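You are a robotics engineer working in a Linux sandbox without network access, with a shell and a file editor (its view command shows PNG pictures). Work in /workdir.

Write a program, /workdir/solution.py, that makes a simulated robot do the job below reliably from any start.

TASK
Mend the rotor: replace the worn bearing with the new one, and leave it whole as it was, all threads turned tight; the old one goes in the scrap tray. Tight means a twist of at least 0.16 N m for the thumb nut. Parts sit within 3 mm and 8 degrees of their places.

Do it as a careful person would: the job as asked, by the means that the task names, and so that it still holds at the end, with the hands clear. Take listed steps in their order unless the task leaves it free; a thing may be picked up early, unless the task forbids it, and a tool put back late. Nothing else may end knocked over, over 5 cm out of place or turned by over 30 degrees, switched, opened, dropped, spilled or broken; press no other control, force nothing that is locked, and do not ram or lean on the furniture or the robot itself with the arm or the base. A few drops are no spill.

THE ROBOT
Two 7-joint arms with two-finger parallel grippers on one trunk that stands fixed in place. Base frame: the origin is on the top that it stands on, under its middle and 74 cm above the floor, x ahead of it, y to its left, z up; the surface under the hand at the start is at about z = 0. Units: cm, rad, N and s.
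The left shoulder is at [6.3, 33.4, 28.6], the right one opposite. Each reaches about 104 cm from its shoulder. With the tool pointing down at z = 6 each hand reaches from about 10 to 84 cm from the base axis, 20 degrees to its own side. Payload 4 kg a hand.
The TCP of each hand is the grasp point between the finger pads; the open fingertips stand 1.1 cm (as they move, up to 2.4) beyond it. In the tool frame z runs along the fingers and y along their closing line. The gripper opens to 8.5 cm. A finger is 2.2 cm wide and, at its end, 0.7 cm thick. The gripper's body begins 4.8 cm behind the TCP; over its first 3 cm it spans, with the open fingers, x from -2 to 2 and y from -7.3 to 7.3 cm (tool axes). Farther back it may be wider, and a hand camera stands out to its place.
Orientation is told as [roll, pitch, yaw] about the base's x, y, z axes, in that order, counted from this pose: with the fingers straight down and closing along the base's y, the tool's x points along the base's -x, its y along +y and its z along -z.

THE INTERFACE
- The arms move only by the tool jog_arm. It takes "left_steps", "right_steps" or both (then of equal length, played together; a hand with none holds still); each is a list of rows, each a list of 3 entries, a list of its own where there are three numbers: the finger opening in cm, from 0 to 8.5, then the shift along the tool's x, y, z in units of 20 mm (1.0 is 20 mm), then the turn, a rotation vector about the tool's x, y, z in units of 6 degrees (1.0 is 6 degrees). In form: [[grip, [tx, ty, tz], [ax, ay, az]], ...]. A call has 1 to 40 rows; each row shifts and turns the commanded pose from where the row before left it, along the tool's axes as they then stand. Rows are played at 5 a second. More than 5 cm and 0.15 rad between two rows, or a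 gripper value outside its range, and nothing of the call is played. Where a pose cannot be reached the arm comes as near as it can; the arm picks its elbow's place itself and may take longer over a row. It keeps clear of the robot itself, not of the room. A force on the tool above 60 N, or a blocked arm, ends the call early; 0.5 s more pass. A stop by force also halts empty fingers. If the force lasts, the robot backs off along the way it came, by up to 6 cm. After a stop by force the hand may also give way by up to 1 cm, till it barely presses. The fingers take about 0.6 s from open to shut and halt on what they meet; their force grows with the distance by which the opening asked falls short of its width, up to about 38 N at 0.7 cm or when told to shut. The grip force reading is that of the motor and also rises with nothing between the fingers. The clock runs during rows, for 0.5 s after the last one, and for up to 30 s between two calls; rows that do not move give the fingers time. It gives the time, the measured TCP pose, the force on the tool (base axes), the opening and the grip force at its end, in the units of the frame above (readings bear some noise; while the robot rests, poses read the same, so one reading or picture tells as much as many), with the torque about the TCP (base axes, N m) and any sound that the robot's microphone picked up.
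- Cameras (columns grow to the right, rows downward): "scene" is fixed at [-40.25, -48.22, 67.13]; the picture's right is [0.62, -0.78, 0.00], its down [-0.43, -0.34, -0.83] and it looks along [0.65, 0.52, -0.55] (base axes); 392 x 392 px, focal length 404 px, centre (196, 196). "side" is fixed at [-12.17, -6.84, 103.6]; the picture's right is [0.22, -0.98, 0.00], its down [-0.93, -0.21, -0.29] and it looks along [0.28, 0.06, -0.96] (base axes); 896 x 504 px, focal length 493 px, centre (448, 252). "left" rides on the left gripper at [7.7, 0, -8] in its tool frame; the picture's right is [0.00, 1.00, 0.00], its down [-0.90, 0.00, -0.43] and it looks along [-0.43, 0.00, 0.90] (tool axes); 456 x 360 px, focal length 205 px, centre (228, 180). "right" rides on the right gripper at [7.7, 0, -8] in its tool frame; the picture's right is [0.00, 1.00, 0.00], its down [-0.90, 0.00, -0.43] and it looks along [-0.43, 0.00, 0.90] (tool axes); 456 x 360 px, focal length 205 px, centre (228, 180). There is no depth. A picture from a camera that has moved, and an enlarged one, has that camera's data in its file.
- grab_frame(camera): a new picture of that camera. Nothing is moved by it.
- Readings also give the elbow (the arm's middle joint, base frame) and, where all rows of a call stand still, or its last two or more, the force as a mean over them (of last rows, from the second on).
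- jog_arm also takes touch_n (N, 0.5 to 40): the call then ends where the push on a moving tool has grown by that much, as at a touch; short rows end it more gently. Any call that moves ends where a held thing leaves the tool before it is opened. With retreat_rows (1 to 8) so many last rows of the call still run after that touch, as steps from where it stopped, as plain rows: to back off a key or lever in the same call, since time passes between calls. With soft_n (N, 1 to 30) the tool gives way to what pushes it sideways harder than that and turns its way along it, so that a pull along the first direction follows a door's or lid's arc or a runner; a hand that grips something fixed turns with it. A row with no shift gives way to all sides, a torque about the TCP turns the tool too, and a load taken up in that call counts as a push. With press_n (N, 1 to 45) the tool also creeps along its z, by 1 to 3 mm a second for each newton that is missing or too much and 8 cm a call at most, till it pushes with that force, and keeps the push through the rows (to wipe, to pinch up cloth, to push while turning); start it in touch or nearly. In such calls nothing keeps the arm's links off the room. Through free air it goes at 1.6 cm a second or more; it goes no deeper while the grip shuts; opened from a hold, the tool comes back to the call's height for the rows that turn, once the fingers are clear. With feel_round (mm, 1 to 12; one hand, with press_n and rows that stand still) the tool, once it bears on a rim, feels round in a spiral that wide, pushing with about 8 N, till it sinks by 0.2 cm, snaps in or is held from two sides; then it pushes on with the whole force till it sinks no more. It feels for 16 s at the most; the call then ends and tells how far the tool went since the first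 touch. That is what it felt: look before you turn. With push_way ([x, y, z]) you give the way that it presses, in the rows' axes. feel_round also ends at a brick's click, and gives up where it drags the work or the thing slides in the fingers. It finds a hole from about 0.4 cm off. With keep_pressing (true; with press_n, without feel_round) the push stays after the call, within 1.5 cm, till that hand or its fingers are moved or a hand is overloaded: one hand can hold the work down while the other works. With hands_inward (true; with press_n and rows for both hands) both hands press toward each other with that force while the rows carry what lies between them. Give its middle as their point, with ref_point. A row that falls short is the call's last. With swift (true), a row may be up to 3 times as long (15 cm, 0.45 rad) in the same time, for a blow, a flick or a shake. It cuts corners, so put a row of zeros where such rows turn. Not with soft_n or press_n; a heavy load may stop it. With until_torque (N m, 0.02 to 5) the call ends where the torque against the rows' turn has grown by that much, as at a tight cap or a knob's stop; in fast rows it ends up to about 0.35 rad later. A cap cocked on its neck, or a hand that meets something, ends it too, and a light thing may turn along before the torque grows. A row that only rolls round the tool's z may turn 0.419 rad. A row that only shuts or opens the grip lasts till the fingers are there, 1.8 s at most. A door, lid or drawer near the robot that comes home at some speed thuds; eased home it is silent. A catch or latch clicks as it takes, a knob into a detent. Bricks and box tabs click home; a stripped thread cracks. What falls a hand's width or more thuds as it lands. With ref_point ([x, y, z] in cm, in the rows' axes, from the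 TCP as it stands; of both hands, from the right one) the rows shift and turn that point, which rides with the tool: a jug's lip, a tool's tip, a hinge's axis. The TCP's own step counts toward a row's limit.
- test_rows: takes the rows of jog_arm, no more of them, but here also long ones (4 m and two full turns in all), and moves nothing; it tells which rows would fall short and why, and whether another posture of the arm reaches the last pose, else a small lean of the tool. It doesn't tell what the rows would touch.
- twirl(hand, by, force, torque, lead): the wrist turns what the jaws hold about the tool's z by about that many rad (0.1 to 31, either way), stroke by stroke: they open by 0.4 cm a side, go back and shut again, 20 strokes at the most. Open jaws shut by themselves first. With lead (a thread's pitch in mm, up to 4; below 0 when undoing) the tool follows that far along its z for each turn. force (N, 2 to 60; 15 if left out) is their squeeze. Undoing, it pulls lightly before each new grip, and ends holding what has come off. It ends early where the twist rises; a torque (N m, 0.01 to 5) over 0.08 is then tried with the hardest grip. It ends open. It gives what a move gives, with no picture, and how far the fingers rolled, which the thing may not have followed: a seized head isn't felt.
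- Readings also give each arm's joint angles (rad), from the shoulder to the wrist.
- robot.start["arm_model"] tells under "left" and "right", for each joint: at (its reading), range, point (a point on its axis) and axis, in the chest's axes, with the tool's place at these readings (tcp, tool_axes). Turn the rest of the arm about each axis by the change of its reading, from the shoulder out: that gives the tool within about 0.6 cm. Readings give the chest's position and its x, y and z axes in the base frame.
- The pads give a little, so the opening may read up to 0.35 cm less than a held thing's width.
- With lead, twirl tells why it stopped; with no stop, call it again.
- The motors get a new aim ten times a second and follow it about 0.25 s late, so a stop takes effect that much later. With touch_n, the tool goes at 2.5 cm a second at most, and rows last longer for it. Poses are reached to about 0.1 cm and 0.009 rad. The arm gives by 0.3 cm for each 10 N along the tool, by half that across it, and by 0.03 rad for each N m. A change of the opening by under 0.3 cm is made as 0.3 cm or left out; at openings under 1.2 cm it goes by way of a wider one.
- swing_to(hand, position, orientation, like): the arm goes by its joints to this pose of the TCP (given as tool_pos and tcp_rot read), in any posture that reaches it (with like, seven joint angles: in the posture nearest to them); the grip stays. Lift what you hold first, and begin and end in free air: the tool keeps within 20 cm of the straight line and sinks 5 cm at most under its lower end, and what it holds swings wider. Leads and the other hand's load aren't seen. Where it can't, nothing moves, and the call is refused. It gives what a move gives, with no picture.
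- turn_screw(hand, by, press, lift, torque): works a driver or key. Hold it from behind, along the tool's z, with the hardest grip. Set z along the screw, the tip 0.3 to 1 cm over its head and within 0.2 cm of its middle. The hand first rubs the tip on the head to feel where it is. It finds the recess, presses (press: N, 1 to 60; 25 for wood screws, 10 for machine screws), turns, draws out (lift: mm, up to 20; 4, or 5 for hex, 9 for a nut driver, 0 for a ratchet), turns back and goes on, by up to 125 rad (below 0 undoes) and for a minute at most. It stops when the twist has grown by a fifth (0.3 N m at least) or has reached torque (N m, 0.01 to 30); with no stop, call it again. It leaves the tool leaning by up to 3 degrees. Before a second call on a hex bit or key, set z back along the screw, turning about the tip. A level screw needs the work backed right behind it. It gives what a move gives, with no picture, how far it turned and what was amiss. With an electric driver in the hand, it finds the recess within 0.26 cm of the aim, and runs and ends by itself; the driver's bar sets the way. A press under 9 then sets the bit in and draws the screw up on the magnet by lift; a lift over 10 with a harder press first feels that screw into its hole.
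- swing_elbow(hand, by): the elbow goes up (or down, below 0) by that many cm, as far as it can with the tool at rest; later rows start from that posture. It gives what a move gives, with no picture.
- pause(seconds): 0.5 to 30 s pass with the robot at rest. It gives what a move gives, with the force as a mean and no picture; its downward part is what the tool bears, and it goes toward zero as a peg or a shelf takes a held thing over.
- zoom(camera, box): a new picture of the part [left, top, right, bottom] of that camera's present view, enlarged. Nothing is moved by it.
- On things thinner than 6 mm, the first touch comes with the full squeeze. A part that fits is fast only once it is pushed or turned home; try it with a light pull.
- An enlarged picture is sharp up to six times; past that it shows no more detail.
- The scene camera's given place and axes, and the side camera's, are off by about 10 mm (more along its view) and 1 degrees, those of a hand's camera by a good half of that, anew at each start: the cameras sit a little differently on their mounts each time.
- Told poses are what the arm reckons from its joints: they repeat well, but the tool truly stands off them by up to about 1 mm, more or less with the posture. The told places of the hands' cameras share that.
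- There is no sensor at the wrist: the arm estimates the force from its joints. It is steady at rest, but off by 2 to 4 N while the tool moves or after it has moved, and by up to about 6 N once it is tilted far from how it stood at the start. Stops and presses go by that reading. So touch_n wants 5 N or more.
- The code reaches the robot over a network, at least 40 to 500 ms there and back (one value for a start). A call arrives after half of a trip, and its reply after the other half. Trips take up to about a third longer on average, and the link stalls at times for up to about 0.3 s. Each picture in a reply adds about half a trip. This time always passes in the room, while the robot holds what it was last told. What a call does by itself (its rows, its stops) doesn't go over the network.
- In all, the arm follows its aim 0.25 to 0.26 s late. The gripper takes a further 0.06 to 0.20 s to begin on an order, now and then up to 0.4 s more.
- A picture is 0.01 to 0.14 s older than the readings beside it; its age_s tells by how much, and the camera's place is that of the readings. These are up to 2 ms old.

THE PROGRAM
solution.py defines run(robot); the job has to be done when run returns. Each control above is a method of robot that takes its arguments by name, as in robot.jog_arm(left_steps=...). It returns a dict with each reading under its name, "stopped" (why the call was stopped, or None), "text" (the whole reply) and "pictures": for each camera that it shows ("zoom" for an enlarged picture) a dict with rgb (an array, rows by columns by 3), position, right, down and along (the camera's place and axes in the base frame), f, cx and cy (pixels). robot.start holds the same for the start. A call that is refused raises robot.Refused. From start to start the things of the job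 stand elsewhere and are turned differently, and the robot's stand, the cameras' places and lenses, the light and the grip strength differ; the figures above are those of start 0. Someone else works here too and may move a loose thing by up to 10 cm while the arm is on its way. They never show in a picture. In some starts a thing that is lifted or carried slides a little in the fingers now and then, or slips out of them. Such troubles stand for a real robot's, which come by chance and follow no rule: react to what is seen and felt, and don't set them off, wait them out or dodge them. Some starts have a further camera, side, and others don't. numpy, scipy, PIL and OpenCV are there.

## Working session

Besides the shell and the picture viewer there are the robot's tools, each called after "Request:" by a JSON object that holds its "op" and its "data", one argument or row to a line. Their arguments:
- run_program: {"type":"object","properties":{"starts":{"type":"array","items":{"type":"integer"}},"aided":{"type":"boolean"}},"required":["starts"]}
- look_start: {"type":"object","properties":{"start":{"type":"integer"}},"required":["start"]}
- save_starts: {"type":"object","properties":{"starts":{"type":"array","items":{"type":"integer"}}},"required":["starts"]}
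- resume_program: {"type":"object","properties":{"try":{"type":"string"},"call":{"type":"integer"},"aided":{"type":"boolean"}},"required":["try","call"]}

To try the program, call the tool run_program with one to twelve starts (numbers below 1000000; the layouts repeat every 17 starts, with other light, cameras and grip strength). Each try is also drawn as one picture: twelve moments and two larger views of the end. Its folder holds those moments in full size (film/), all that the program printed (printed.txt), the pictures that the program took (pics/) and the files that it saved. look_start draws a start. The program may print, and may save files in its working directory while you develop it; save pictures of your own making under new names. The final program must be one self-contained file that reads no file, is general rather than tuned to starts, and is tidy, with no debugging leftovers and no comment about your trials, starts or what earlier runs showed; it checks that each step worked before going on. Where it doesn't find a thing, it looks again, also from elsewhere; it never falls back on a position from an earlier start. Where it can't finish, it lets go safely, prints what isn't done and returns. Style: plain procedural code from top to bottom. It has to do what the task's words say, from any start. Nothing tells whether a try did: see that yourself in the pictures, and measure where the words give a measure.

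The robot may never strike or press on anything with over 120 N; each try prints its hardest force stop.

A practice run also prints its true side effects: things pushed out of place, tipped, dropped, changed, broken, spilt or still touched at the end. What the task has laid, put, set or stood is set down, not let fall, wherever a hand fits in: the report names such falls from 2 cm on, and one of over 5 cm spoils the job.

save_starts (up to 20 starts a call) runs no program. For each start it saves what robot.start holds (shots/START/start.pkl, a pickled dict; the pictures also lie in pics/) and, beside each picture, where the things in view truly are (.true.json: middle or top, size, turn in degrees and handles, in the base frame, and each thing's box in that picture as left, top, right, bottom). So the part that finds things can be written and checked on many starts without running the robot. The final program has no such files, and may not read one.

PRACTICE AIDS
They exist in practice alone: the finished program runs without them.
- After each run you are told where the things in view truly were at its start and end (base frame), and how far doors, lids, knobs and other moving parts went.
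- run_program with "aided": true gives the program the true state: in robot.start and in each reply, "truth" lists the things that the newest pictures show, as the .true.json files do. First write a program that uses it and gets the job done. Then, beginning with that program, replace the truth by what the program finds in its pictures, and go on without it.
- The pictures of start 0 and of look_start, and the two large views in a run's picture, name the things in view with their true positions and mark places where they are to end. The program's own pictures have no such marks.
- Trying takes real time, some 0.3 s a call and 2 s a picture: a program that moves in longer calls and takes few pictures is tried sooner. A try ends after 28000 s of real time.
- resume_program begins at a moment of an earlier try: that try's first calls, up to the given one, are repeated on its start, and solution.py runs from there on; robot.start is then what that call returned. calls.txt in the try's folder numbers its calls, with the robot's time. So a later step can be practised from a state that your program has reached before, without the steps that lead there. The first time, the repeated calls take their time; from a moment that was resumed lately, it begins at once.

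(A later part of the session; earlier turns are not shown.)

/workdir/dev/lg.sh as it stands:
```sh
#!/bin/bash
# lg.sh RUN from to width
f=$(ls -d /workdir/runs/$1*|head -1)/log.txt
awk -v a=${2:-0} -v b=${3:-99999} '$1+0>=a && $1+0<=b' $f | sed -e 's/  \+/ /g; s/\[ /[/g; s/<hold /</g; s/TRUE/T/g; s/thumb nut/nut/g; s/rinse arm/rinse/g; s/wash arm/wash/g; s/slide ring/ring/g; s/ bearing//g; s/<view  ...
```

```bash
cd /workdir; grep END runs/014*/log.txt; for s in 4 16; do echo == $s; dev/lg.sh 014_start$s/ 0 9999 200 2>/dev/null| tail -24 | head -16; done
```

```text
runs/014_start0/log.txt: 847.7 #504  END real 2385 cpu 13
runs/014_start1/log.txt: 718.0 #452  END real 2069 cpu 12
runs/014_start12/log.txt: 675.2 #418  END real 1888 cpu 10
runs/014_start13/log.txt: 469.6 #361  END real 1477 cpu 10
runs/014_start16/log.txt: 765.8 #520  END real 2253 cpu 13
runs/014_start2/log.txt: 910.7 #591  END real 2695 cpu 12
runs/014_start3/log.txt: 768.9 #539  END real 2210 cpu 14
runs/014_start4/log.txt: 721.3 #494  END real 2118 cpu 12
runs/014_start5/log.txt: 706.7 #492  END real 2030 cpu 12
runs/014_start6/log.txt: 903.5 #565  END real 2646 cpu 14
runs/014_start7/log.txt: 774.2 #535  END real 2391 cpu 12
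runs/014_start9/log.txt: 738.1 #492  END real 2143 cpu 12
== 4
== 16
```

```bash
cd /workdir; cat > dev/lg.sh <<'E'
#!/bin/bash
# lg.sh RUN from to width
f=/workdir/runs/$1/log.txt
awk -v a=${2:-0} -v b=${3:-99999} '$1+0>=a && $1+0<=b' $f | sed -e 's/  \+/ /g; s/\[ /[/g; s/<hold /</g; s/TRUE/T/g; s/thumb nut/nut/g; s/rinse arm/rinse/g; s/wash arm/wash/g; s/slide ring/ring/g; s/ bearing//g; s/<view [a-z]*>, //; s/<(24,)>/all/; s/ tilt 0//; s/\. \]/]/g; s/the commanded pose is now the measured one//; s/-> None //' | cut -c1-${4:-190}
E
for s in 4 16; do echo == $s; dev/lg.sh 014_start$s 0 9999 200 | tail -22 | head -13; done; echo; dev/lg.sh 014_start2 780 9999 200 | grep -v "> [-0-9.]* $" | sed 's/turn_hand(\[[^]]*\]/turn(/' | head -60
```

```text
== 4
 678.8 #480 grip(<nut t0 a0 s0>) -> True p=[9.57 -5.08 15.68] F=[0.1 -2. 1.2] M=[-0.05 -0.09 -0.2 ] w=3.37 g=34.1 T [9.8, -5.0, 13.9] yaw -89.0
 685.1 #481 turn_hand([9.74 -4.99 14.72], 25.60, -194.40, still=2, until_torque=0.34) -> -194.40 p=[10.06 -5.04 15.57] F=[10.5 -1.4 -0.9] M=[-0.11 0.05 -0.11] w=3.37 g=33.7 T [9.8, -5.0, 13.8] yaw 52.
 687.0 #482 let_go() Mz=-0.12 nut: T [9.8, -5.0, 13.8] yaw 52.0
 691.3 #483 turn_hand([9.74 -4.99 14.63], -194.40, 25.60) -> 25.60 
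 692.4 #484 grip(<nut t0 a0 s0>) -> True p=[9.36 -5.19 15.58] F=[2.2 -3.4 0.1] M=[-0.34 -0.11 -0.05] w=3.4 g=33.3 T [9.8, -5.0, 13.8] yaw 52.0
 697.0 #485 turn_hand([9.74 -4.99 14.63], 25.60, -194.40, still=2, until_torque=0.33) -> -194.40 p=[10.3 -5.1 15.45] F=[19.8 -3.4 -1] M=[-0.22 -0.2 0.07] w=3.4 g=33.7 T [9.8, -5.0, 13.7] yaw -168.0
 698.7 #486 let_go() Mz=-0.01 nut: T [9.8, -5.0, 13.7] yaw -168.0
 702.9 #487 turn_hand([9.74 -4.99 14.53], -194.40, 25.60) -> 25.60 
 704.7 #488 grip(<nut t0 a0 s0>) -> True p=[8.96 -5.38 15.59] F=[4.2 -8.3 -1.5] M=[-0.31 -0.03 -0.13] w=3.4 g=33.2 T [9.8, -5.0, 13.7] yaw -66.0
 710.3 #489 turn_hand([9.74 -4.99 14.53], 25.60, -194.40, still=2, until_torque=0.33) -> -194.40 p=[10.37 -5.14 15.44] F=[30.9 -2.5 0] M=[-0.58 -0.47 -0.13] w=3.26 g=33.7 T [9.8, -5.0, 13.6] yaw 62.0
 711.8 #490 let_go() Mz=-0.1 nut: T [9.8, -5.0, 13.6] yaw 62.0
 716.0 #491 turn_hand([9.74 -4.99 14.44], -194.40, 25.60) -> 25.60 
 720.2 #493 grip(<nut t0 a0 s0>) -> False p=[6.97 -4.68 15.4 ] F=[-1.9 0. -2.4] M=[-0.13 0.07 -0.19] w=4.76 g=0.2 
== 16
 746.9 #507 !! jog_arm ['stopped in row 10 (left hand): the torque grew by the amount asked; ']
 746.9 #507 turn_hand([10.22 -5.03 13.9 ], 26.34, -193.66, still=2, until_torque=0.35) -> -79.27 p=[10.38 -6.12 14.68] F=[0.3 -0.2 0.5] M=[0.15 0.01 0.01] w=3.29 g=37.4 T [10.2, -5.0, 13.1] yaw -5.0
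 748.1 #508 let_go() Mz=-0.01 nut: T [10.2, -5.0, 13.1] yaw -5.0
 749.9 #509 grip(<nut t0 a0 s0>) -> True p=[10.38 -6.12 14.68] F=[0.3 0.1 -0.1] M=[0.27 0.03 -0.02] w=3.29 g=36.8 T [10.2, -5.0, 13.1] yaw -5.0
 751.4 #510 turn_hand([10.22 -5.03 13.9 ], -79.27, -87.27, still=2) -> -87.27 p=[10.22 -6.1 14.68] F=[1.6 -18.8 -9.6] M=[-0.23 0.03 0.09] w=3.29 g=36.7 T [10.2, -5.0, 13.1] yaw -13.0
 752.8 #511 let_go() Mz=0.06 nut: T [10.2, -5.0, 13.1] yaw -13.0
 754.5 #512 grip(<nut t0 a0 s0>) -> True p=[10.22 -6.1 14.68] F=[1.3 0.6 0.3] M=[0.1 0.11 0.08] w=3.29 g=36.5 T [10.2, -5.0, 13.1] yaw -13.0
 755.9 #513 turn_hand([10.22 -5.03 13.9 ], -87.27, -95.27, still=2) -> -95.27 p=[10.16 -5.51 14.93] F=[0.1 -27.7 -12.3] M=[-0.42 0.02 0.02] w=3.29 g=37.1 T [10.2, -5.0, 13.1] yaw -20.0
 757.4 #514 let_go() Mz=-0.02 nut: T [10.2, -5.0, 13.1] yaw -20.0
 759.0 #515 grip(<nut t0 a0 s0>) -> True p=[10.16 -5.52 14.94] F=[0.9 -0.3 -0.3] M=[0.21 0.12 -0.05] w=3.29 g=36.7 T [10.2, -5.0, 13.1] yaw -20.0
 760.4 #516 turn_hand([10.22 -5.03 13.9 ], -95.27, -103.27, still=2) -> -103.27 p=[10.07 -5.5 14.93] F=[-1.4 -27.5 -4.8] M=[-0.34 0.36 0.24] w=3.29 g=37.0 T [10.2, -5.0, 13.1] yaw -28.0
 761.5 #517 let_go() Mz=-0.04 nut: T [10.2, -5.0, 13.1] yaw -27.0
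 764.4 #519 grip(<nut t0 a0 s0>) -> False p=[10.44 -2.33 14.8 ] F=[0.2 0.1 0.2] M=[0.14 0. 0.03] w=4.72 g=0.1 

 781.3 #532 let_go() Mz=0.08 nut: T [9.8, -5.0, 13.4] yaw 58.0
 786.7 #534 grip(<nut t0 a0 s0>) -> True p=[9.72 -5. 14.95] F=[-0.9 -4.5 1.3] M=[0.17 -0.04 -0.08] w=3.29 g=34.8 T [9.8, -5.0, 13.4] yaw 58.0
 791.6 #535 turn(, 192.37, -27.63, still=2, until_torque=0.35) -> -27.63 p=[9.89 -5.04 14.85] F=[5.4 -6.3 5.5] M=[0.2 -0.2 0.05] w=3.29 g=34.5 T [9.8, -5.0, 13.3] yaw -163.0
 793.6 #536 let_go() Mz=0.09 nut: T [9.8, -5.0, 13.3] yaw -163.0
 799.6 #538 grip(<nut t0 a0 s0>) -> True p=[9.6 -5.03 14.74] F=[1.8 -4.3 1.7] M=[-0.35 0.28 0.07] w=3.36 g=34.6 T [9.8, -5.0, 13.3] yaw -163.0
 804.1 #539 turn(, 192.37, -27.63, still=2, until_torque=0.35) -> -27.63 p=[10. -5.1 14.66] F=[10.1 -7.6 2.2] M=[-0.04 -0.23 0] w=3.36 g=34.3 T [9.8, -5.0, 13.2] yaw -23.0
 806.4 #540 let_go() Mz=-0.02 nut: T [9.8, -5.0, 13.2] yaw -23.0
 811.8 #542 grip(<nut t0 a0 s0>) -> True p=[9.38 -5.08 14.86] F=[0.9 -7.7 1.4] M=[-0.04 0.16 0.06] w=3.36 g=34.8 T [9.8, -5.0, 13.2] yaw -23.0
 816.3 #543 turn(, 192.37, -27.63, still=2, until_torque=0.35) -> -27.63 p=[10.01 -5.11 14.74] F=[18.4 -8. 2.9] M=[-0.16 -0.07 0.03] w=3.29 g=35.3 T [9.8, -5.0, 13.1] yaw 109.0
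 817.8 #544 let_go() Mz=-0.03 nut: T [9.8, -5.0, 13.1] yaw 109.0
 823.7 #546 grip(<nut t0 a0 s0>) -> True p=[9.24 -5.12 14.79] F=[2.8 -7. -0.2] M=[-0.27 -0.03 0.07] w=3.36 g=34.8 T [9.8, -5.0, 13.2] yaw 167.0
 828.3 #547 turn(, 192.37, -27.63, still=2, until_torque=0.35) -> -27.63 p=[10.04 -5.1 14.72] F=[25.7 -13. 2.9] M=[0.05 -0.02 0.17] w=3.29 g=35.0 T [9.8, -5.0, 13.1] yaw -42.0
 829.8 #548 let_go() Mz=0.0 nut: T [9.8, -5.0, 13.1] yaw -42.0
 835.7 #550 grip(<nut t0 a0 s0>) -> True p=[8.98 -5.18 14.81] F=[1.6 -12.4 0.9] M=[-0.32 -0.13 -0.16] w=3.36 g=34.7 T [9.8, -5.0, 13.1] yaw 68.0
 837.2 #551 turn(, 192.37, 184.37, still=2) -> 184.37 p=[8.95 -5.06 14.82] F=[1.9 -11.4 2.3] M=[-0.15 -0.05 -0.14] w=3.36 g=34.5 T [9.8, -5.0, 13.1] yaw 60.0
 838.7 #552 let_go() Mz=-0.04 nut: T [9.8, -5.0, 13.1] yaw 60.0
 840.5 #553 grip(<nut t0 a0 s0>) -> True p=[8.96 -5.07 14.83] F=[-0.9 -0.1 0.6] M=[-0.03 -0.02 -0.04] w=3.36 g=35.2 T [9.8, -5.0, 13.1] yaw 60.0
 841.9 #554 turn(, 184.37, 176.37, still=2) -> 176.37 p=[8.99 -4.92 14.81] F=[-15. -9.5 0.5] M=[-0.35 0.33 -0.18] w=3.36 g=34.5 T [9.8, -5.0, 13.1] yaw 52.0
 843.4 #555 let_go() Mz=-0.09 nut: T [9.8, -5.0, 13.1] yaw 52.0
 845.0 #556 grip(<nut t0 a0 s0>) -> True p=[8.99 -4.93 14.82] F=[-0.2 0.8 -0.8] M=[-0.15 0.12 -0.07] w=3.36 g=34.8 T [9.8, -5.0, 13.1] yaw 52.0
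 846.5 #557 turn(, 176.37, 168.37, still=2) -> 168.37 p=[9.29 -4.9 14.79] F=[-28.1 -7.4 1.4] M=[-0.48 0.19 -0.11] w=3.29 g=34.7 T [9.8, -5.0, 13.1] yaw 35.0
 848.2 #558 let_go() Mz=-0.01 nut: T [9.8, -5.0, 13.1] yaw 35.0
 849.9 #559 grip(<nut t0 a0 s0>) -> True p=[9.29 -4.91 14.79] F=[-1.4 0.8 -0.1] M=[-0.25 -0.15 -0.01] w=3.29 g=34.7 T [9.8, -5.0, 13.1] yaw 35.0
 851.4 #560 turn(, 168.37, 160.37, still=2) -> 160.37 p=[9.38 -4.82 14.79] F=[-34.7 -4.2 0.2] M=[-0.48 0.66 -0.13] w=3.29 g=34.9 T [9.8, -5.0, 13.1] yaw 27.0
 852.9 #561 let_go() Mz=-0.08 nut: T [9.8, -5.0, 13.1] yaw 27.0
 854.5 #562 grip(<nut t0 a0 s0>) -> True p=[9.37 -4.83 14.79] F=[-0.9 1.3 -0.5] M=[-0.25 0.05 -0.07] w=3.29 g=35.2 T [9.8, -5.0, 13.1] yaw 27.0
 856.0 #563 turn(, 160.37, 152.37, still=2) -> 152.37 p=[9.96 -5.05 14.82] F=[-33.1 -6.1 1.3] M=[-0.38 0.51 -0.03] w=3.29 g=35.0 T [9.8, -5.0, 13.1] yaw 18.0
 857.9 #564 let_go() Mz=-0.04 nut: T [9.8, -5.0, 13.1] yaw 18.0
 859.1 #565 grip(<nut t0 a0 s0>) -> True p=[9.95 -5.06 14.83] F=[-1.6 1.6 -0.5] M=[-0.35 -0.18 -0.06] w=3.29 g=34.7 T [9.8, -5.0, 13.1] yaw 18.0
 863.0 #566 turn(, 152.37, -27.63, still=2, until_torque=0.35) -> -27.63 p=[11.84 -6.1 14.84] F=[22.2 -29.2 8.6] M=[-0.47 0.18 0.12] w=1.99 g=35.1 T [9.8, -5.0, 13.1] yaw -60.0
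 865.4 #567 let_go() Mz=-0.2 nut: T [9.8, -5.0, 13.1] yaw -60.0
 871.0 #569 grip(<nut t0 a0 s0>) -> True p=[9.06 -5.13 14.98] F=[3.9 -27.9 8.5] M=[-0.56 -0.05 -0.27] w=3.33 g=34.8 T [9.8, -5.0, 13.2] yaw -95.0
 872.5 #570 turn(, 192.37, 184.37, still=2) -> 184.37 p=[9.05 -5.03 14.96] F=[4.4 -27.3 7.9] M=[-0.65 -0.23 -0.26] w=3.33 g=35.2 T [9.8, -5.0, 13.2] yaw -103.0
 873.6 #571 let_go() Mz=-0.05 nut: T [9.8, -5.0, 13.2] yaw -103.0
 874.9 #572 grip(<nut t0 a0 s0>) -> True p=[9.04 -5.06 14.95] F=[4.1 -28.3 9.8] M=[-0.39 -0.18 -0.12] w=3.33 g=35.1 T [9.8, -5.0, 13.2] yaw -103.0
 876.3 #573 turn(, 184.37, 176.37, still=2) -> 176.37 p=[9.06 -4.94 14.92] F=[-10.4 -15.7 6.8] M=[-0.56 0.1 -0.17] w=3.33 g=34.5 T [9.8, -5.0, 13.2] yaw -111.0
 877.8 #574 let_go() Mz=-0.03 nut: T [9.8, -5.0, 13.2] yaw -111.0
 879.6 #575 grip(<nut t0 a0 s0>) -> True p=[9.06 -4.95 14.93] F=[-0.4 -0.4 0.6] M=[-0.16 0.05 -0.05] w=3.33 g=34.6 T [9.8, -5.0, 13.2] yaw -111.0
 881.1 #576 turn(, 176.37, 168.37, still=2) -> 168.37 p=[9.16 -4.83 14.93] F=[-22.1 -16.7 10.9] M=[-0.66 0.61 -0.18] w=3.29 g=34.7 T [9.8, -5.0, 13.2] yaw -117.0
 882.6 #577 let_go() Mz=0.09 nut: T [9.8, -5.0, 13.2] yaw -117.0
 884.4 #578 grip(<nut t0 a0 s0>) -> True p=[9.15 -4.84 14.94] F=[0.9 0.5 -0.6] M=[-0.21 0.26 0.12] w=3.29 g=34.6 T [9.8, -5.0, 13.2] yaw -117.0
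 885.8 #579 turn(, 168.37, 160.37, still=2) -> 160.37 p=[9.23 -4.78 14.91] F=[-35.3 -12. 10.7] M=[-0.56 0.85 -0.24] w=3.29 g=34.8 T [9.8, -5.0, 13.2] yaw -124.0
 887.3 #580 let_go() Mz=-0.14 nut: T [9.8, -5.0, 13.2] yaw -124.0
 889.1 #581 grip(<nut t0 a0 s0>) -> True p=[9.22 -4.78 14.92] F=[0.6 1.1 -1] M=[-0.27 0.21 -0.14] w=3.29 g=34.3 T [9.8, -5.0, 13.2] yaw -124.0
 890.6 #582 turn(, 160.37, 152.37, still=2) -> 152.37 p=[9.27 -4.71 14.91] F=[-38.6 -6.6 10.1] M=[-0.41 0.88 -0.16] w=3.29 g=34.8 T [9.8, -5.0, 13.2] yaw -133.0
 891.8 #583 let_go() Mz=-0.02 nut: T [9.8, -5.0, 13.2] yaw -74.0
 893.0 #584 grip(<nut t0 a0 s0>) -> True p=[10.91 -5.55 14.54] F=[-9.9 -20.7 5.7] M=[-0.25 0.37 0.32] w=3.29 g=34.6 T [9.8, -5.0, 13.2] yaw -68.0
 897.0 #585 turn(, 152.37, -27.63, still=2, until_torque=0.35) -> -27.63 p=[9. -4.6 14.46] F=[-19.7 3.2 -0.8] M=[0.12 0.75 0.03] w=3.29 g=34.7 T [9.8, -5.0, 13.1] yaw 109.0
 898.5 #586 let_go() Mz=0.09 nut: T [9.8, -5.0, 13.1] yaw 109.0
 904.5 #588 grip(<nut t0 a0 s0>) -> True p=[10.68 -4.83 15.17] F=[-1.1 2.4 1.2] M=[0.19 0.03 -0.04] w=3.29 g=34.4 T [9.8, -5.0, 13.2] yaw -153.0
 908.5 #589 !! jog_arm ['stopped in row 12 (right hand): the torque grew by the amount asked; ']
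 908.5 #589 turn(, 192.37, -27.63, still=2, until_torque=0.34) -> 53.32 p=[9.35 -5.61 15.07] F=[0.7 2. -1] M=[-0.16 -0.03 -0.03] w=3.29 g=34.3 T [9.8, -5.0, 13.1] yaw 67.0
 909.6 #590 let_go() Mz=-0.02 nut: T [9.8, -5.0, 13.1] yaw 67.0
 910.7 #591 END real 2695 cpu 12
 910.7 #591 nut T [9.8, -5.0, 13.1] yaw 67.0
 910.7 #591 rinse T [9.9, -5.0, 11.3] yaw -65.0
 910.7 #591 ring T [9.8, -5.1, 9.7] yaw -90.0
 910.7 #591 spacer T [9.8, -5.1, 8.3] yaw -75.0
 910.7 #591 wash T [9.7, -5.0, 6.0] yaw -90.0
 910.7 #591 worn T [18.2, 22.0, 1.0] yaw -121.0
```

```bash
cd /workdir; dev/lg.sh 014_start12 0 9999 230 | grep -v "turn_hand\|nut_is_free\|test:\|fit_camera" | awk '$1+0>255' | grep -v "grip(<nut\|let_go.*nut" | cut -c1-200 | sed -n 1,200p | awk '/slipped|locate|find_again|worn|!!|REFUSED|elbow|find_face\(nut/' | head -90
```

```text
 385.2 #220 !! jog_arm ['stopped in row 2 (right hand): the held thing left the tool; ']
 385.2 #220 find_again()
 391.1 #225 find_face(nut, [3.47 17.81 13.9 ], 0.40) -> [3.59 17.75 13.9 ] T [3.4, 17.8, 13.8] yaw 119.0
 455.7 #259 elbow [11.52, -9.71, 63.2] -> [7.68, -10.3, 64.01] dp [0.02 -0.02 -0.02] dt 1.9 [1.36 0.61 -0.43 1.44 0.27 1.15 2.12] [1.52 0.57 -0.16 1.45 0.1 1.12 2.26] []
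 558.7 #321 carry(worn, scrap)
 558.7 #321 take(worn)
 558.7 #322 approach(<worn t-30 a0 s0>, [3.47 17.81 4.7 ], all, [rotor]) -> 90.00 q=[1.13 0.69 -0.33 1.28 0.22 1.22 0.37]
 558.7 #322 choose_hold(worn, <place [3.47 17.81 4.7 ] 0.0>, [rotor]) -> <worn t-30 a0 s0> 
 563.3 #325 approach(<worn t-30 a0 s0>, [3.47 17.81 4.7 ], all, [rotor], 3.20) -> 90.00 q=[1.73 0.54 0.12 2.18 0.27 -0.1 -0.35]
 568.0 #328 grip(<worn t-30 a0 s0>) -> True p=[3.45 17.16 6.1 ] F=[-1.9 1.8 1.4] M=[-0.51 -0.35 -0.17] w=4.05 g=30.7 T [3.4, 17.8, 4.1] yaw -135.0
 569.8 #329 !! jog_arm ['stopped in row 4 (right hand): the held thing left the tool; ']
 569.8 #329 locate(scrap tray, [[31.83 32.56 2.6 ]])
 571.5 #330 !! jog_arm ['stopped in row 4 (right hand): the force on the tool passed its limit at 60 N (the readings are from after the stop); ']
 573.5 #332 !! jog_arm ['stopped in row 3 (right hand): the force on the tool passed its limit at 66 N (the readings are from after the stop); ']
 575.6 #334 !! jog_arm ['stopped in row 3 (right hand): the force on the tool passed its limit at 78 N (the readings are from after the stop); ']
 577.6 #336 !! jog_arm ['stopped in row 3 (right hand): the force on the tool passed its limit at 67 N (the readings are from after the stop); ']
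 579.4 #338 !! jog_arm ['right hand out of reach, approached as far as the arm can: row 3 (row 3: the arm would meet the other arm; short by 0.4 cm and 0.0 rad)', 'stopped in row 3 (right hand): the f
 581.8 #340 !! jog_arm ['stopped in row 3 (right hand): the force on the tool passed its limit at 79 N (the readings are from after the stop); ']
 584.6 #344 !! jog_arm ['stopped in row 3 (right hand): the force on the tool passed its limit at 82 N (the readings are from after the stop); ']
 586.6 #346 !! jog_arm ['stopped in row 3 (right hand): the force on the tool passed its limit at 67 N (the readings are from after the stop); ']
 588.6 #348 !! jog_arm ['stopped in row 3 (right hand): the force on the tool passed its limit at 68 N (the readings are from after the stop); ']
 590.6 #350 !! jog_arm ['stopped in row 2 (right hand): the force on the tool passed its limit at 73 N (the readings are from after the stop); ']
 592.6 #352 !! jog_arm ['stopped in row 3 (right hand): the force on the tool passed its limit at 78 N (the readings are from after the stop); ']
 594.4 #353 !! jog_arm ['stopped in row 4 (right hand): the force on the tool passed its limit at 63 N (the readings are from after the stop); ']
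 596.5 #355 !! jog_arm ['stopped in row 3 (right hand): the force on the tool passed its limit at 69 N (the readings are from after the stop); ']
 598.2 #357 !! jog_arm ['stopped in row 2 (right hand): the force on the tool passed its limit at 65 N (the readings are from after the stop); ']
 600.1 #359 !! jog_arm ['stopped in row 3 (right hand): the force on the tool passed its limit at 78 N (the readings are from after the stop); ']
 602.1 #361 !! jog_arm ['stopped in row 3 (right hand): the force on the tool passed its limit at 83 N (the readings are from after the stop); ']
 604.0 #363 !! jog_arm ['stopped in row 3 (right hand): the held thing left the tool; ']
 604.0 #363 find_again()
 605.5 #364 locate(worn, [[6.59 8.09 0]], 88.72)
 609.0 #368 find_face(worn, [6.59 8.09 1.2 ], 13) T [3.3, 17.8, 4.1] yaw -135.0
 617.6 #372 elbow [18.3, -16.98, 65.51] -> [12.01, -16.52, 66.81] dp [-0.02 0.01 -0.01] dt 2.4 [0.95 0.51 -0.68 1.52 0.33 1.22 1.97] [1.25 0.43 -0.19 1.53 0.09 1.19 2.18] ['stops so far: 16, the harde
 618.7 #374 find_face(worn, [6.59 8.09 1.2 ], 13) T [3.3, 17.8, 4.1] yaw -135.0
 623.9 #379 find_face(worn, [3.51 19.14 1.2 ], 13) T [3.3, 17.8, 4.1] yaw -135.0
 627.8 #383 find_face(worn, [3.51 19.14 1.2 ], 13) -> [3.2 17.43 1.2 ] T [3.3, 17.8, 4.1] yaw -135.0
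 627.8 #383 take(worn)
 627.8 #384 approach(<worn t-30 a0 s0>, [3.2 17.43 1.2 ], all, [rotor]) -> 165.00 q=[1.49 0.45 0.04 1.49 -0.02 1.2 1.15]
 627.8 #384 choose_hold(worn, <place [3.2 17.43 1.2 ] 0.0>, [rotor]) -> <worn t-30 a0 s0> 
 633.3 #387 approach(<worn t-30 a0 s0>, [3.2 17.43 1.2 ], all, [rotor], 3.20) -> 165.00 q=[1.11 0.82 -0.29 1.73 -0.52 0.68 1.98]
 638.6 #391 approach(<worn t-30 a0 s0>, [3.2 17.43 1.2 ], all, [rotor]) -> 165.00 q=[1.16 0.57 -0.23 1.61 -0.48 1. 1.81]
 638.6 #391 choose_hold(worn, <place [3.2 17.43 1.2 ] 0.0>, [rotor]) -> <worn t-30 a0 s0> 
 642.6 #394 approach(<worn t-30 a0 s0>, [3.2 17.43 1.2 ], all, [rotor], 3.20) -> 165.00 q=[1.13 0.81 -0.26 1.73 -0.53 0.69 1.98]
 647.9 #398 approach(<worn t-30 a0 s0>, [3.2 17.43 1.2 ], all, [rotor]) -> 165.00 q=[1.14 0.58 -0.25 1.61 -0.47 1. 1.79]
 647.9 #398 choose_hold(worn, <place [3.2 17.43 1.2 ] 0.0>, [rotor]) -> <worn t-30 a0 s0> 
 651.7 #401 approach(<worn t-30 a0 s0>, [3.2 17.43 1.2 ], all, [rotor], 3.20) -> 165.00 q=[1.11 0.82 -0.29 1.72 -0.52 0.69 1.97]
 656.9 #405 approach(<worn t-30 a0 s0>, [3.2 17.43 1.2 ], all, [rotor]) -> 165.00 q=[1.14 0.57 -0.24 1.62 -0.47 0.99 1.8 ]
 656.9 #405 choose_hold(worn, <place [3.2 17.43 1.2 ] 0.0>, [rotor]) -> <worn t-30 a0 s0> 
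 660.8 #408 approach(<worn t-30 a0 s0>, [3.2 17.43 1.2 ], all, [rotor], 3.20) -> 165.00 q=[1.11 0.82 -0.29 1.72 -0.52 0.69 1.98]
 666.0 #412 approach(<worn t-30 a0 s0>, [3.2 17.43 1.2 ], all, [rotor]) -> 165.00 q=[1.13 0.57 -0.26 1.62 -0.45 0.99 1.79]
 666.0 #412 choose_hold(worn, <place [3.2 17.43 1.2 ] 0.0>, [rotor]) -> <worn t-30 a0 s0> 
 669.9 #415 approach(<worn t-30 a0 s0>, [3.2 17.43 1.2 ], all, [rotor], 3.20) -> 165.00 q=[1.11 0.82 -0.29 1.73 -0.5 0.68 1.96]
 675.2 #418 worn T [3.3, 17.7, 4.1] yaw -135.0
```

View /workdir/runs/014_start12/film.png

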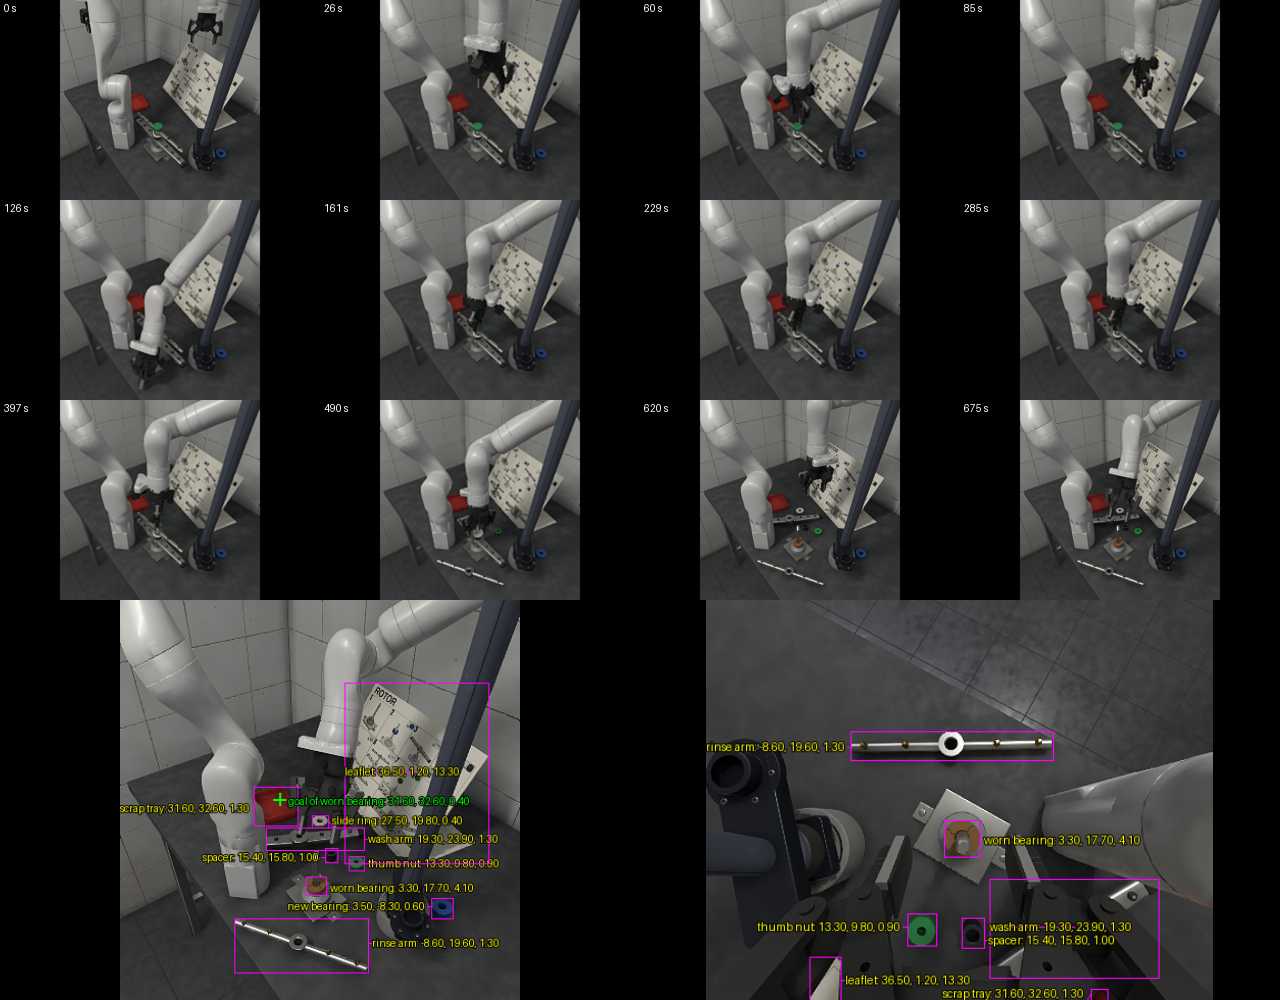

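```bash
cd /workdir; dev/lg.sh 014_start12 355 412 200 | grep -v "test:" | cut -c1-200 | head -24; echo; dev/lg.sh 014_start13 0 9999 200 | grep "tray" | cut -c1-200; ls runs/014_start13/pics | grep png | tail -22 | tr '\n' ' '
```

```text
 356.5 #207 nut_is_free() -> False p=[3.84 18.86 15.53] F=[2.8 23.3 -6.9] M=[0.27 -0.56 0.03] w=3.31 g=31.3 T [3.4, 17.8, 13.8] yaw 75.0
 358.5 #208 let_go() Mz=-0.05 scrap tray: T [31.6, 32.6, 1.3] yaw -149.0
 362.1 #209 turn_hand([3.47 17.81 14.9 ], 252.87, 92.87) -> 92.87 
 363.6 #210 grip(<nut t0 a0 s0>) -> True p=[3.49 16.82 16.24] F=[2.5 -0.9 1.3] M=[-0.07 -0.5 0.08] w=3.36 g=31.0 T [3.4, 17.8, 13.7] yaw -51.0
 367.2 #211 turn_hand([3.47 17.81 14.9 ], 92.87, 252.87) -> 252.87 p=[3.5 17.97 16.41] F=[2.2 24.2 -0.3] M=[0.3 -0.46 -0.03] w=3.29 g=30.4 T [3.4, 17.8, 13.8] yaw 118.0
 370.0 #213 nut_is_free() -> False p=[3.48 17.86 16.46] F=[1.5 21.9 -4] M=[0.31 -0.37 0.09] w=3.29 g=30.6 T [3.4, 17.8, 13.8] yaw 118.0
 372.1 #214 let_go() Mz=0.11 scrap tray: T [31.6, 32.6, 1.3] yaw -149.0
 375.9 #215 turn_hand([3.47 17.81 14.97], 252.87, 92.87) -> 92.87 
 377.2 #216 grip(<nut t0 a0 s0>) -> True p=[3.52 16.75 15.73] F=[4.6 -0.8 -0.1] M=[-0.06 -0.44 -0.23] w=3.31 g=31.1 T [3.4, 17.8, 13.7] yaw -34.0
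 380.9 #217 turn_hand([3.47 17.81 14.97], 92.87, 252.87) -> 252.87 p=[3.48 17.97 15.99] F=[3. 26.8 -5.5] M=[0.36 -0.36 0.07] w=3.29 g=30.9 T [3.4, 17.8, 13.8] yaw 118.0
 383.9 #219 nut_is_free() -> True p=[3.39 17.55 16.28] F=[0.7 22.2 -17.4] M=[-0.11 -0.17 0.2 ] w=3.29 g=30.4 T [3.4, 17.8, 13.8] yaw 118.0
 383.9 #219 lay_aside()
 385.2 #220 !! jog_arm ['stopped in row 2 (right hand): the held thing left the tool; ']
 385.2 #220 find_again()
 391.1 #225 find_face(nut, [3.47 17.81 13.9 ], 0.40) -> [3.59 17.75 13.9 ] T [3.4, 17.8, 13.8] yaw 119.0
 391.1 #225 take(nut)
 391.1 #225 undo_nut()
 394.9 #228 approach(<nut t0 a0 s0>, [3.47 17.81 15.03], 172.87, [rotor], 2.00) -> 172.87 q=[1.51 0.6 -0.18 1.47 0.12 1.09 1.3 ]
 397.4 #229 turn_hand([3.47 17.81 17.03], 172.87, 92.87) -> 92.87 
 400.6 #231 grip(<nut t0 a0 s0>) -> True p=[3.45 17.84 16] F=[-2.7 -0.8 0.8] M=[-0.07 -0.25 0.11] w=3.4 g=30.8 T [3.4, 17.8, 13.8] yaw 119.0
 405.0 #232 turn_hand([3.47 17.81 15.03], 92.87, 252.87) -> 252.87 p=[3.47 17.86 16.03] F=[-0.9 0.2 -0.6] M=[-0.03 -0.29 0.09] w=3.4 g=31.1 T [3.4, 17.8, 13.8] yaw -82.0
 407.7 #234 nut_is_free() -> False p=[3.47 17.86 16.03] F=[-1. 0.5 -3.8] M=[-0.02 -0.3 0.07] w=3.4 g=30.8 T [3.4, 17.8, 13.8] yaw -82.0
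 409.8 #235 let_go() Mz=0.09 nut: T [3.4, 17.8, 13.8] yaw -82.0

 59.8 #60 locate(scrap tray, [[28.76 26.66 2.6 ],[26.4 27.87 2.6 ]])
 66.1 #65 tray_outline([28.76 26.66 2.6 ]) -> <place [29.72 26.84 2.6 ] 116.6> T [28.7, 26.5, 1.3] yaw -66.0
 103.0 #107 let_go() Mz=-0.1 scrap tray: T [28.7, 26.5, 1.3] yaw -66.0
 116.2 #113 let_go() Mz=-0.13 scrap tray: T [28.7, 26.5, 1.3] yaw -66.0
 129.3 #119 let_go() Mz=-0.19 scrap tray: T [28.7, 26.5, 1.3] yaw -66.0
 142.5 #125 let_go() Mz=-0.07 scrap tray: T [28.7, 26.5, 1.3] yaw -66.0
 155.3 #131 let_go() Mz=-0.19 scrap tray: T [28.7, 26.5, 1.3] yaw -66.0
 168.8 #137 let_go() Mz=0.0 scrap tray: T [28.7, 26.5, 1.3] yaw -66.0
 182.1 #143 let_go() Mz=-0.08 scrap tray: T [28.7, 26.5, 1.3] yaw -66.0
 195.9 #149 let_go() Mz=-0.27 scrap tray: T [28.7, 26.5, 1.3] yaw -66.0
 209.6 #155 let_go() Mz=-0.16 scrap tray: T [28.7, 26.5, 1.3] yaw -66.0
 222.4 #161 let_go() Mz=-0.07 scrap tray: T [28.7, 26.5, 1.3] yaw -66.0
 236.2 #167 let_go() Mz=-0.24 scrap tray: T [28.7, 26.5, 1.3] yaw -66.0
 249.3 #173 let_go() Mz=-0.1 scrap tray: T [28.7, 26.5, 1.3] yaw -66.0
 375.2 #260 locate(scrap tray, [[29.72 26.84 2.6 ]])
 384.3 #266 tray_outline([29.72 26.84 2.6 ]) T [28.7, 26.5, 1.3] yaw -66.0
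 386.9 #270 tray_outline([29.72 26.84 2.6 ]) T [28.7, 26.5, 1.3] yaw -66.0
 391.9 #275 tray_outline([30.2 31.98 2.6 ]) T [28.7, 26.5, 1.3] yaw -66.0
 394.4 #279 tray_outline([30.2 31.98 2.6 ]) T [28.7, 26.5, 1.3] yaw -66.0
 402.6 #288 tray_outline([28.57 24.77 2.6 ]) T [28.7, 26.5, 1.3] yaw -66.0
 405.3 #292 tray_outline([28.57 24.77 2.6 ]) T [28.7, 26.5, 1.3] yaw -66.0
 411.8 #300 tray_outline([28.2 26.3 2.6]) T [28.7, 26.5, 1.3] yaw -66.0
 414.4 #304 tray_outline([28.2 26.3 2.6]) T [28.7, 26.5, 1.3] yaw -66.0
 420.7 #312 tray_outline([28.39 26.27 2.6 ]) T [28.7, 26.5, 1.3] yaw -66.0
 423.3 #316 tray_outline([28.39 26.27 2.6 ]) T [28.7, 26.5, 1.3] yaw -66.0
 429.5 #324 tray_outline([29.03 26.3 2.6 ]) T [28.7, 26.5, 1.3] yaw -66.0
 432.0 #328 tray_outline([29.03 26.3 2.6 ]) T [28.7, 26.5, 1.3] yaw -66.0
 441.2 #336 tray_outline([32.76 27. 2.6 ]) T [28.7, 26.5, 1.3] yaw -66.0
 443.8 #340 tray_outline([32.76 27. 2.6 ]) T [28.7, 26.5, 1.3] yaw -66.0
 452.6 #348 tray_outline([30.27 25.86 2.6 ]) T [28.7, 26.5, 1.3] yaw -66.0
 455.2 #352 tray_outline([30.27 25.86 2.6 ]) T [28.7, 26.5, 1.3] yaw -66.0
 469.6 #361 scrap tray T [28.7, 26.5, 1.3] yaw -66.0
312_scene.png 316_left.png 320_left.png 321_side.png 325_left.png 329_left.png 333_left.png 338_left.png 342_left.png 346_left.png 350_left.png 354_left.png 358_left.png 362_left.png 366_left.png 371_left.png 375_left.png 379_left.png 383_left.png 387_left.png 391_left.png 396_left.png 
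```

```bash
cd /workdir; dev/lg.sh 014_start3 500 9999 200 | grep -v "test:\|choose_hold" | grep -v "rotor\])\|wash\]) " | cut -c1-190 | sed -n 1,60p; ls runs/014_start3/pics | grep png | tail -22 | tr '\n' ' '
```

```text
 501.8 #325 elbow [18.48, 21.21, 67.0] -> [12.01, 19.98, 68.2] dp [0.01 -0.02 0.03] dt 2.2 [0.8 0.43 -0.66 2.14 -1.36 -0.36 1.34] [1.18 0.35 -0.16 2.15 -1.21 -0.15 1.12] []
 505.1 #327 approach(<spacer t-40 a0 s0>, [34.49 -24.9 2], all, [spacer], 3.30) -> 330.00 q=[1.49 0.85 0.21 1.73 -1.81 -0.36 1.05]
 509.1 #329 lower(3.13) -> 0.04 p=[33.66 -24.46 3.17] F=[-0.9 1.4 -1.7] M=[0.01 -0.37 -0.22] w=2.68 g=33.5 T [34.4, -24.9, 1.0] yaw 30.0
 510.2 #330 let_go() Mz=-0.2 spacer: T [34.4, -24.9, 1.0] yaw 30.0
 512.0 #331 end lay_aside -> True 
 512.0 #331 carry(wash, lay_aside)
 512.0 #331 take(wash)
 515.7 #335 approach(<wash t-30 a3.8 s0>, [10.49 -24.9 7.3 ], [-45.], [rotor], 3.20) -> -45.00 q=[1.68 0.65 -0.15 1.82 -2.13 -0.64 1.3 ]
 515.7 #336 arm_yaw([<view left>], wash, [10.49 -24.9 7.3 ], -45.00, 12) -> -45.00 T [10.5, -24.9, 6.0] yaw -45.0
 520.2 #339 grip(<wash t-30 a3.8 s0>) -> True p=[7.36 -21.73 7.75] F=[-1. 0.6 -1.6] M=[0.05 -0.14 -0.15] w=3.32 g=33.7 T [10.5, -24.9, 6.0] yaw -45.0
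 522.4 #340 lay_aside()
 527.5 #344 approach(<wash t-30 a3.8 s0>, [2.49 13.1 2.6 ], [345.], [wash], 3.30) -> 345.00 q=[2.27 0.61 -0.4 2.42 -2.27 -0.79 -0.06]
 531.2 #346 lower(3.02) -> 0.15 p=[-1.95 14.21 3.17] F=[-1.4 0.4 -3] M=[0.14 -0.36 -0.13] w=3.32 g=32.8 T [2.5, 13.0, 1.3] yaw -16.0
 532.2 #347 let_go() Mz=-0.23 wash: T [2.5, 13.0, 1.3] yaw -16.0
 534.1 #348 end lay_aside -> True 
 534.1 #348 carry(worn, scrap)
 534.1 #348 take(worn)
 540.1 #353 approach(<worn t-40 a0 s0>, [10.49 -24.9 4.7 ], all, [rotor], 3.20) -> 255.00 q=[0.76 0.87 -0.83 2.03 -0.81 -0.28 1.5 ]
 544.5 #356 grip(<worn t-40 a0 s0>) -> True p=[10.72 -24.12 5.95] F=[-1.3 -0.4 -0.9] M=[0.05 0.06 0.12] w=4.2 g=33.2 T [10.5, -24.9, 4.2] yaw -45.0
 547.1 #357 scrap()
 547.1 #357 locate(scrap tray, [[16.98 -10.01 2.6 ]])
 552.0 #361 tray_outline([16.98 -10.01 2.6 ]) -> <place [16.75 -9.96 2.6 ] 176.4> T [16.9, -10.1, 1.3] yaw 177.0
 552.0 #362 approach(<worn t-40 a0 s0>, [16.75 -9.96 1.6 ], all, []) -> 300.00 q=[1.69 0.06 -0.41 2.33 -2.13 -0.85 1.1 ]
 556.5 #365 approach(<worn t-40 a0 s0>, [16.75 -9.96 1.6 ], all, [], 3.30) -> 300.00 q=[1.23 0.74 -0.44 2.5 -0.73 -0.92 0.29]
 560.6 #367 lower(2.93) -> -0.11 p=[16.41 -9.36 2.82] F=[-1.7 1.7 -1] M=[0.02 -0.24 -0.06] w=4.2 g=33.6 T [16.8, -10.1, 1.0] yaw 0.0 tilt 1
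 561.8 #368 let_go() Mz=-0.07 worn: T [16.8, -10.1, 1.0] yaw 0.0
 564.7 #369 locate(scrap tray, [[16.81 -10.05 1.49]])
 570.0 #372 elbow [18.61, 21.39, 67.0] -> [12.11, 20.69, 68.41] dp [-0. 0.04 -0.03] dt 2.1 [0.79 0.43 -0.79 1.68 -2.83 -1.17 2.54] [1.15 0.34 -0.26 1.69 -3.04 -1.13 2.75] []
 570.8 #374 tray_outline([16.81 -10.05 1.49]) -> <place [16.94 -10.19 2.6 ] 177.3> T [16.9, -10.1, 1.3] yaw 177.0
 570.8 #374 find_face(worn, [16.94 -10.19 1.6 ], 5) -> [16.79 -10.25 1.6 ] T [16.8, -10.1, 1.0] yaw 0.0
 570.8 #374 end scrap -> True 
 570.8 #374 carry(new, mount)
 570.8 #374 take(new)
 570.8 #375 approach(<new t-40 a0 s0>, [33.2 -32.81 1.2 ], all, [new]) -> 300.00 q=[1.15 0.34 -0.27 1.69 -3.04 -1.13 2.75]
 575.3 #378 approach(<new t-40 a0 s0>, [33.2 -32.81 1.2 ], all, [new], 3.20) -> 300.00 q=[1.45 0.91 0.36 1.65 -2.18 0.13 1.86]
 575.3 #379 find_face(new, [33.2 -32.81 1.2 ], 1.50) -> [33.14 -32.78 1.2 ] T [33.1, -32.7, 0.6] yaw -63.0
 579.8 #382 grip(<new t-40 a0 s0>) -> True p=[32.79 -32.05 2.51] F=[-1. 0. -1.3] M=[0.06 -0.24 -0.06] w=4.2 g=34.0 T [33.2, -32.7, 0.6] yaw -62.0
 581.6 #383 mount()
 584.0 #386 REFUSED swing_to it found no way there; nothing moved
 585.0 #387 approach(<new t-40 a0 s0>, [10.49 -24.9 4.7 ], all, [rotor], 99) -> 255.00 q=[0.69 0.64 -0.91 1.95 -2.07 -0.2 2.65]
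 585.0 #388 find_face(new, [10.54 -24.77 18.11], 1.00) -> [10.54 -24.81 18.11] T [10.5, -24.8, 17.6] yaw -107.0
 586.3 #389 centre_over_spindle(all) -> True p=[10.62 -24.08 17.27] F=[-3.6 0.1 -1.7] M=[-0.1 -0.2 0.2] w=4.2 g=34.0 T [10.4, -24.9, 15.4] yaw -107.0
 586.3 #389 slide_on([10.49 -24.9 4.7 ], 0.60)
 593.5 #391 lower(6.03) -> -0.00 p=[10.74 -24.07 6.03] F=[-0.5 0.3 -0.6] M=[-0.19 0.09 0.19] w=4.2 g=33.6 T [10.5, -24.8, 4.1] yaw -107.0
 593.5 #391 end slide_on -> True 
 594.6 #392 let_go() Mz=0.21 new: T [10.5, -24.8, 4.1] yaw -107.0
 597.3 #393 end mount -> True 
 597.3 #393 carry(wash, mount)
 597.3 #393 take(wash)
 605.8 #398 elbow [4.21, 23.11, 69.4] -> [1.0, 27.99, 70.12] dp [-0.03 -0.03 -0.06] dt 3.4 [1.83 0.25 -0.87 2.25 -2.59 -1.23 0.37] [2.43 0.17 -0.15 2.27 -2.7 -1.13 0.53] []
 607.0 #399 approach(<wash t-30 a3.8 s0>, [2.36 13.06 2.72], [-14.93], [wash], 3.20) -> -14.93 q=[2.55 0.57 -0.02 2.42 -2.46 -0.65 0.18]
 607.0 #400 find_face(wash, [2.36 13.06 2.6 ], 1.50) -> [2.34 12.97 2.6 ] T [2.5, 13.0, 1.3] yaw -16.0
 607.0 #401 arm_yaw([<view left>], wash, [2.34 12.97 2.6 ], -14.93, 12) -> -15.43 T [2.5, 13.0, 1.3] yaw -16.0
 612.0 #404 grip(<wash t-30 a3.8 s0>) -> True p=[-2.06 14.2 3.01] F=[-1.1 0.3 -2] M=[-0.01 -0.3 -0.16] w=3.32 g=33.7 T [2.5, 13.0, 1.3] yaw -15.0
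 614.0 #405 mount()
 620.2 #410 approach(<wash t-30 a3.8 s0>, [10.49 -24.9 7.3 ], [-45.], [rotor], 99) -> -45.00 q=[1.85 0.49 0.1 1.74 -2.54 -0.7 1.73]
 620.2 #411 find_face(wash, [10.65 -24.77 18.98], 1.00) T [10.6, -24.8, 16.7] yaw -45.0 tilt 18
 620.2 #411 centre_over_spindle([-45.]) -> False p=[7.49 -21.62 19.42] F=[-0.8 0.6 -5.7] M=[0.03 -0.07 -0.14] w=3.32 g=33.5 T [10.6, -24.8, 16.7] yaw -45.0 tilt 18
 620.2 #411 end mount -> False 
 620.2 #411 lay_aside()
407_left.png 420_left.png 425_zoom.png 436_zoom.png 449_zoom.png 450_left.png 460_zoom.png 473_zoom.png 474_left.png 485_zoom.png 498_zoom.png 499_left.png 509_zoom.png 523_zoom.png 524_left.png 534_zoom.png 548_zoom.png 549_left.png 559_zoom.png 572_zoom.png 573_left.png 584_zoom.png 
```

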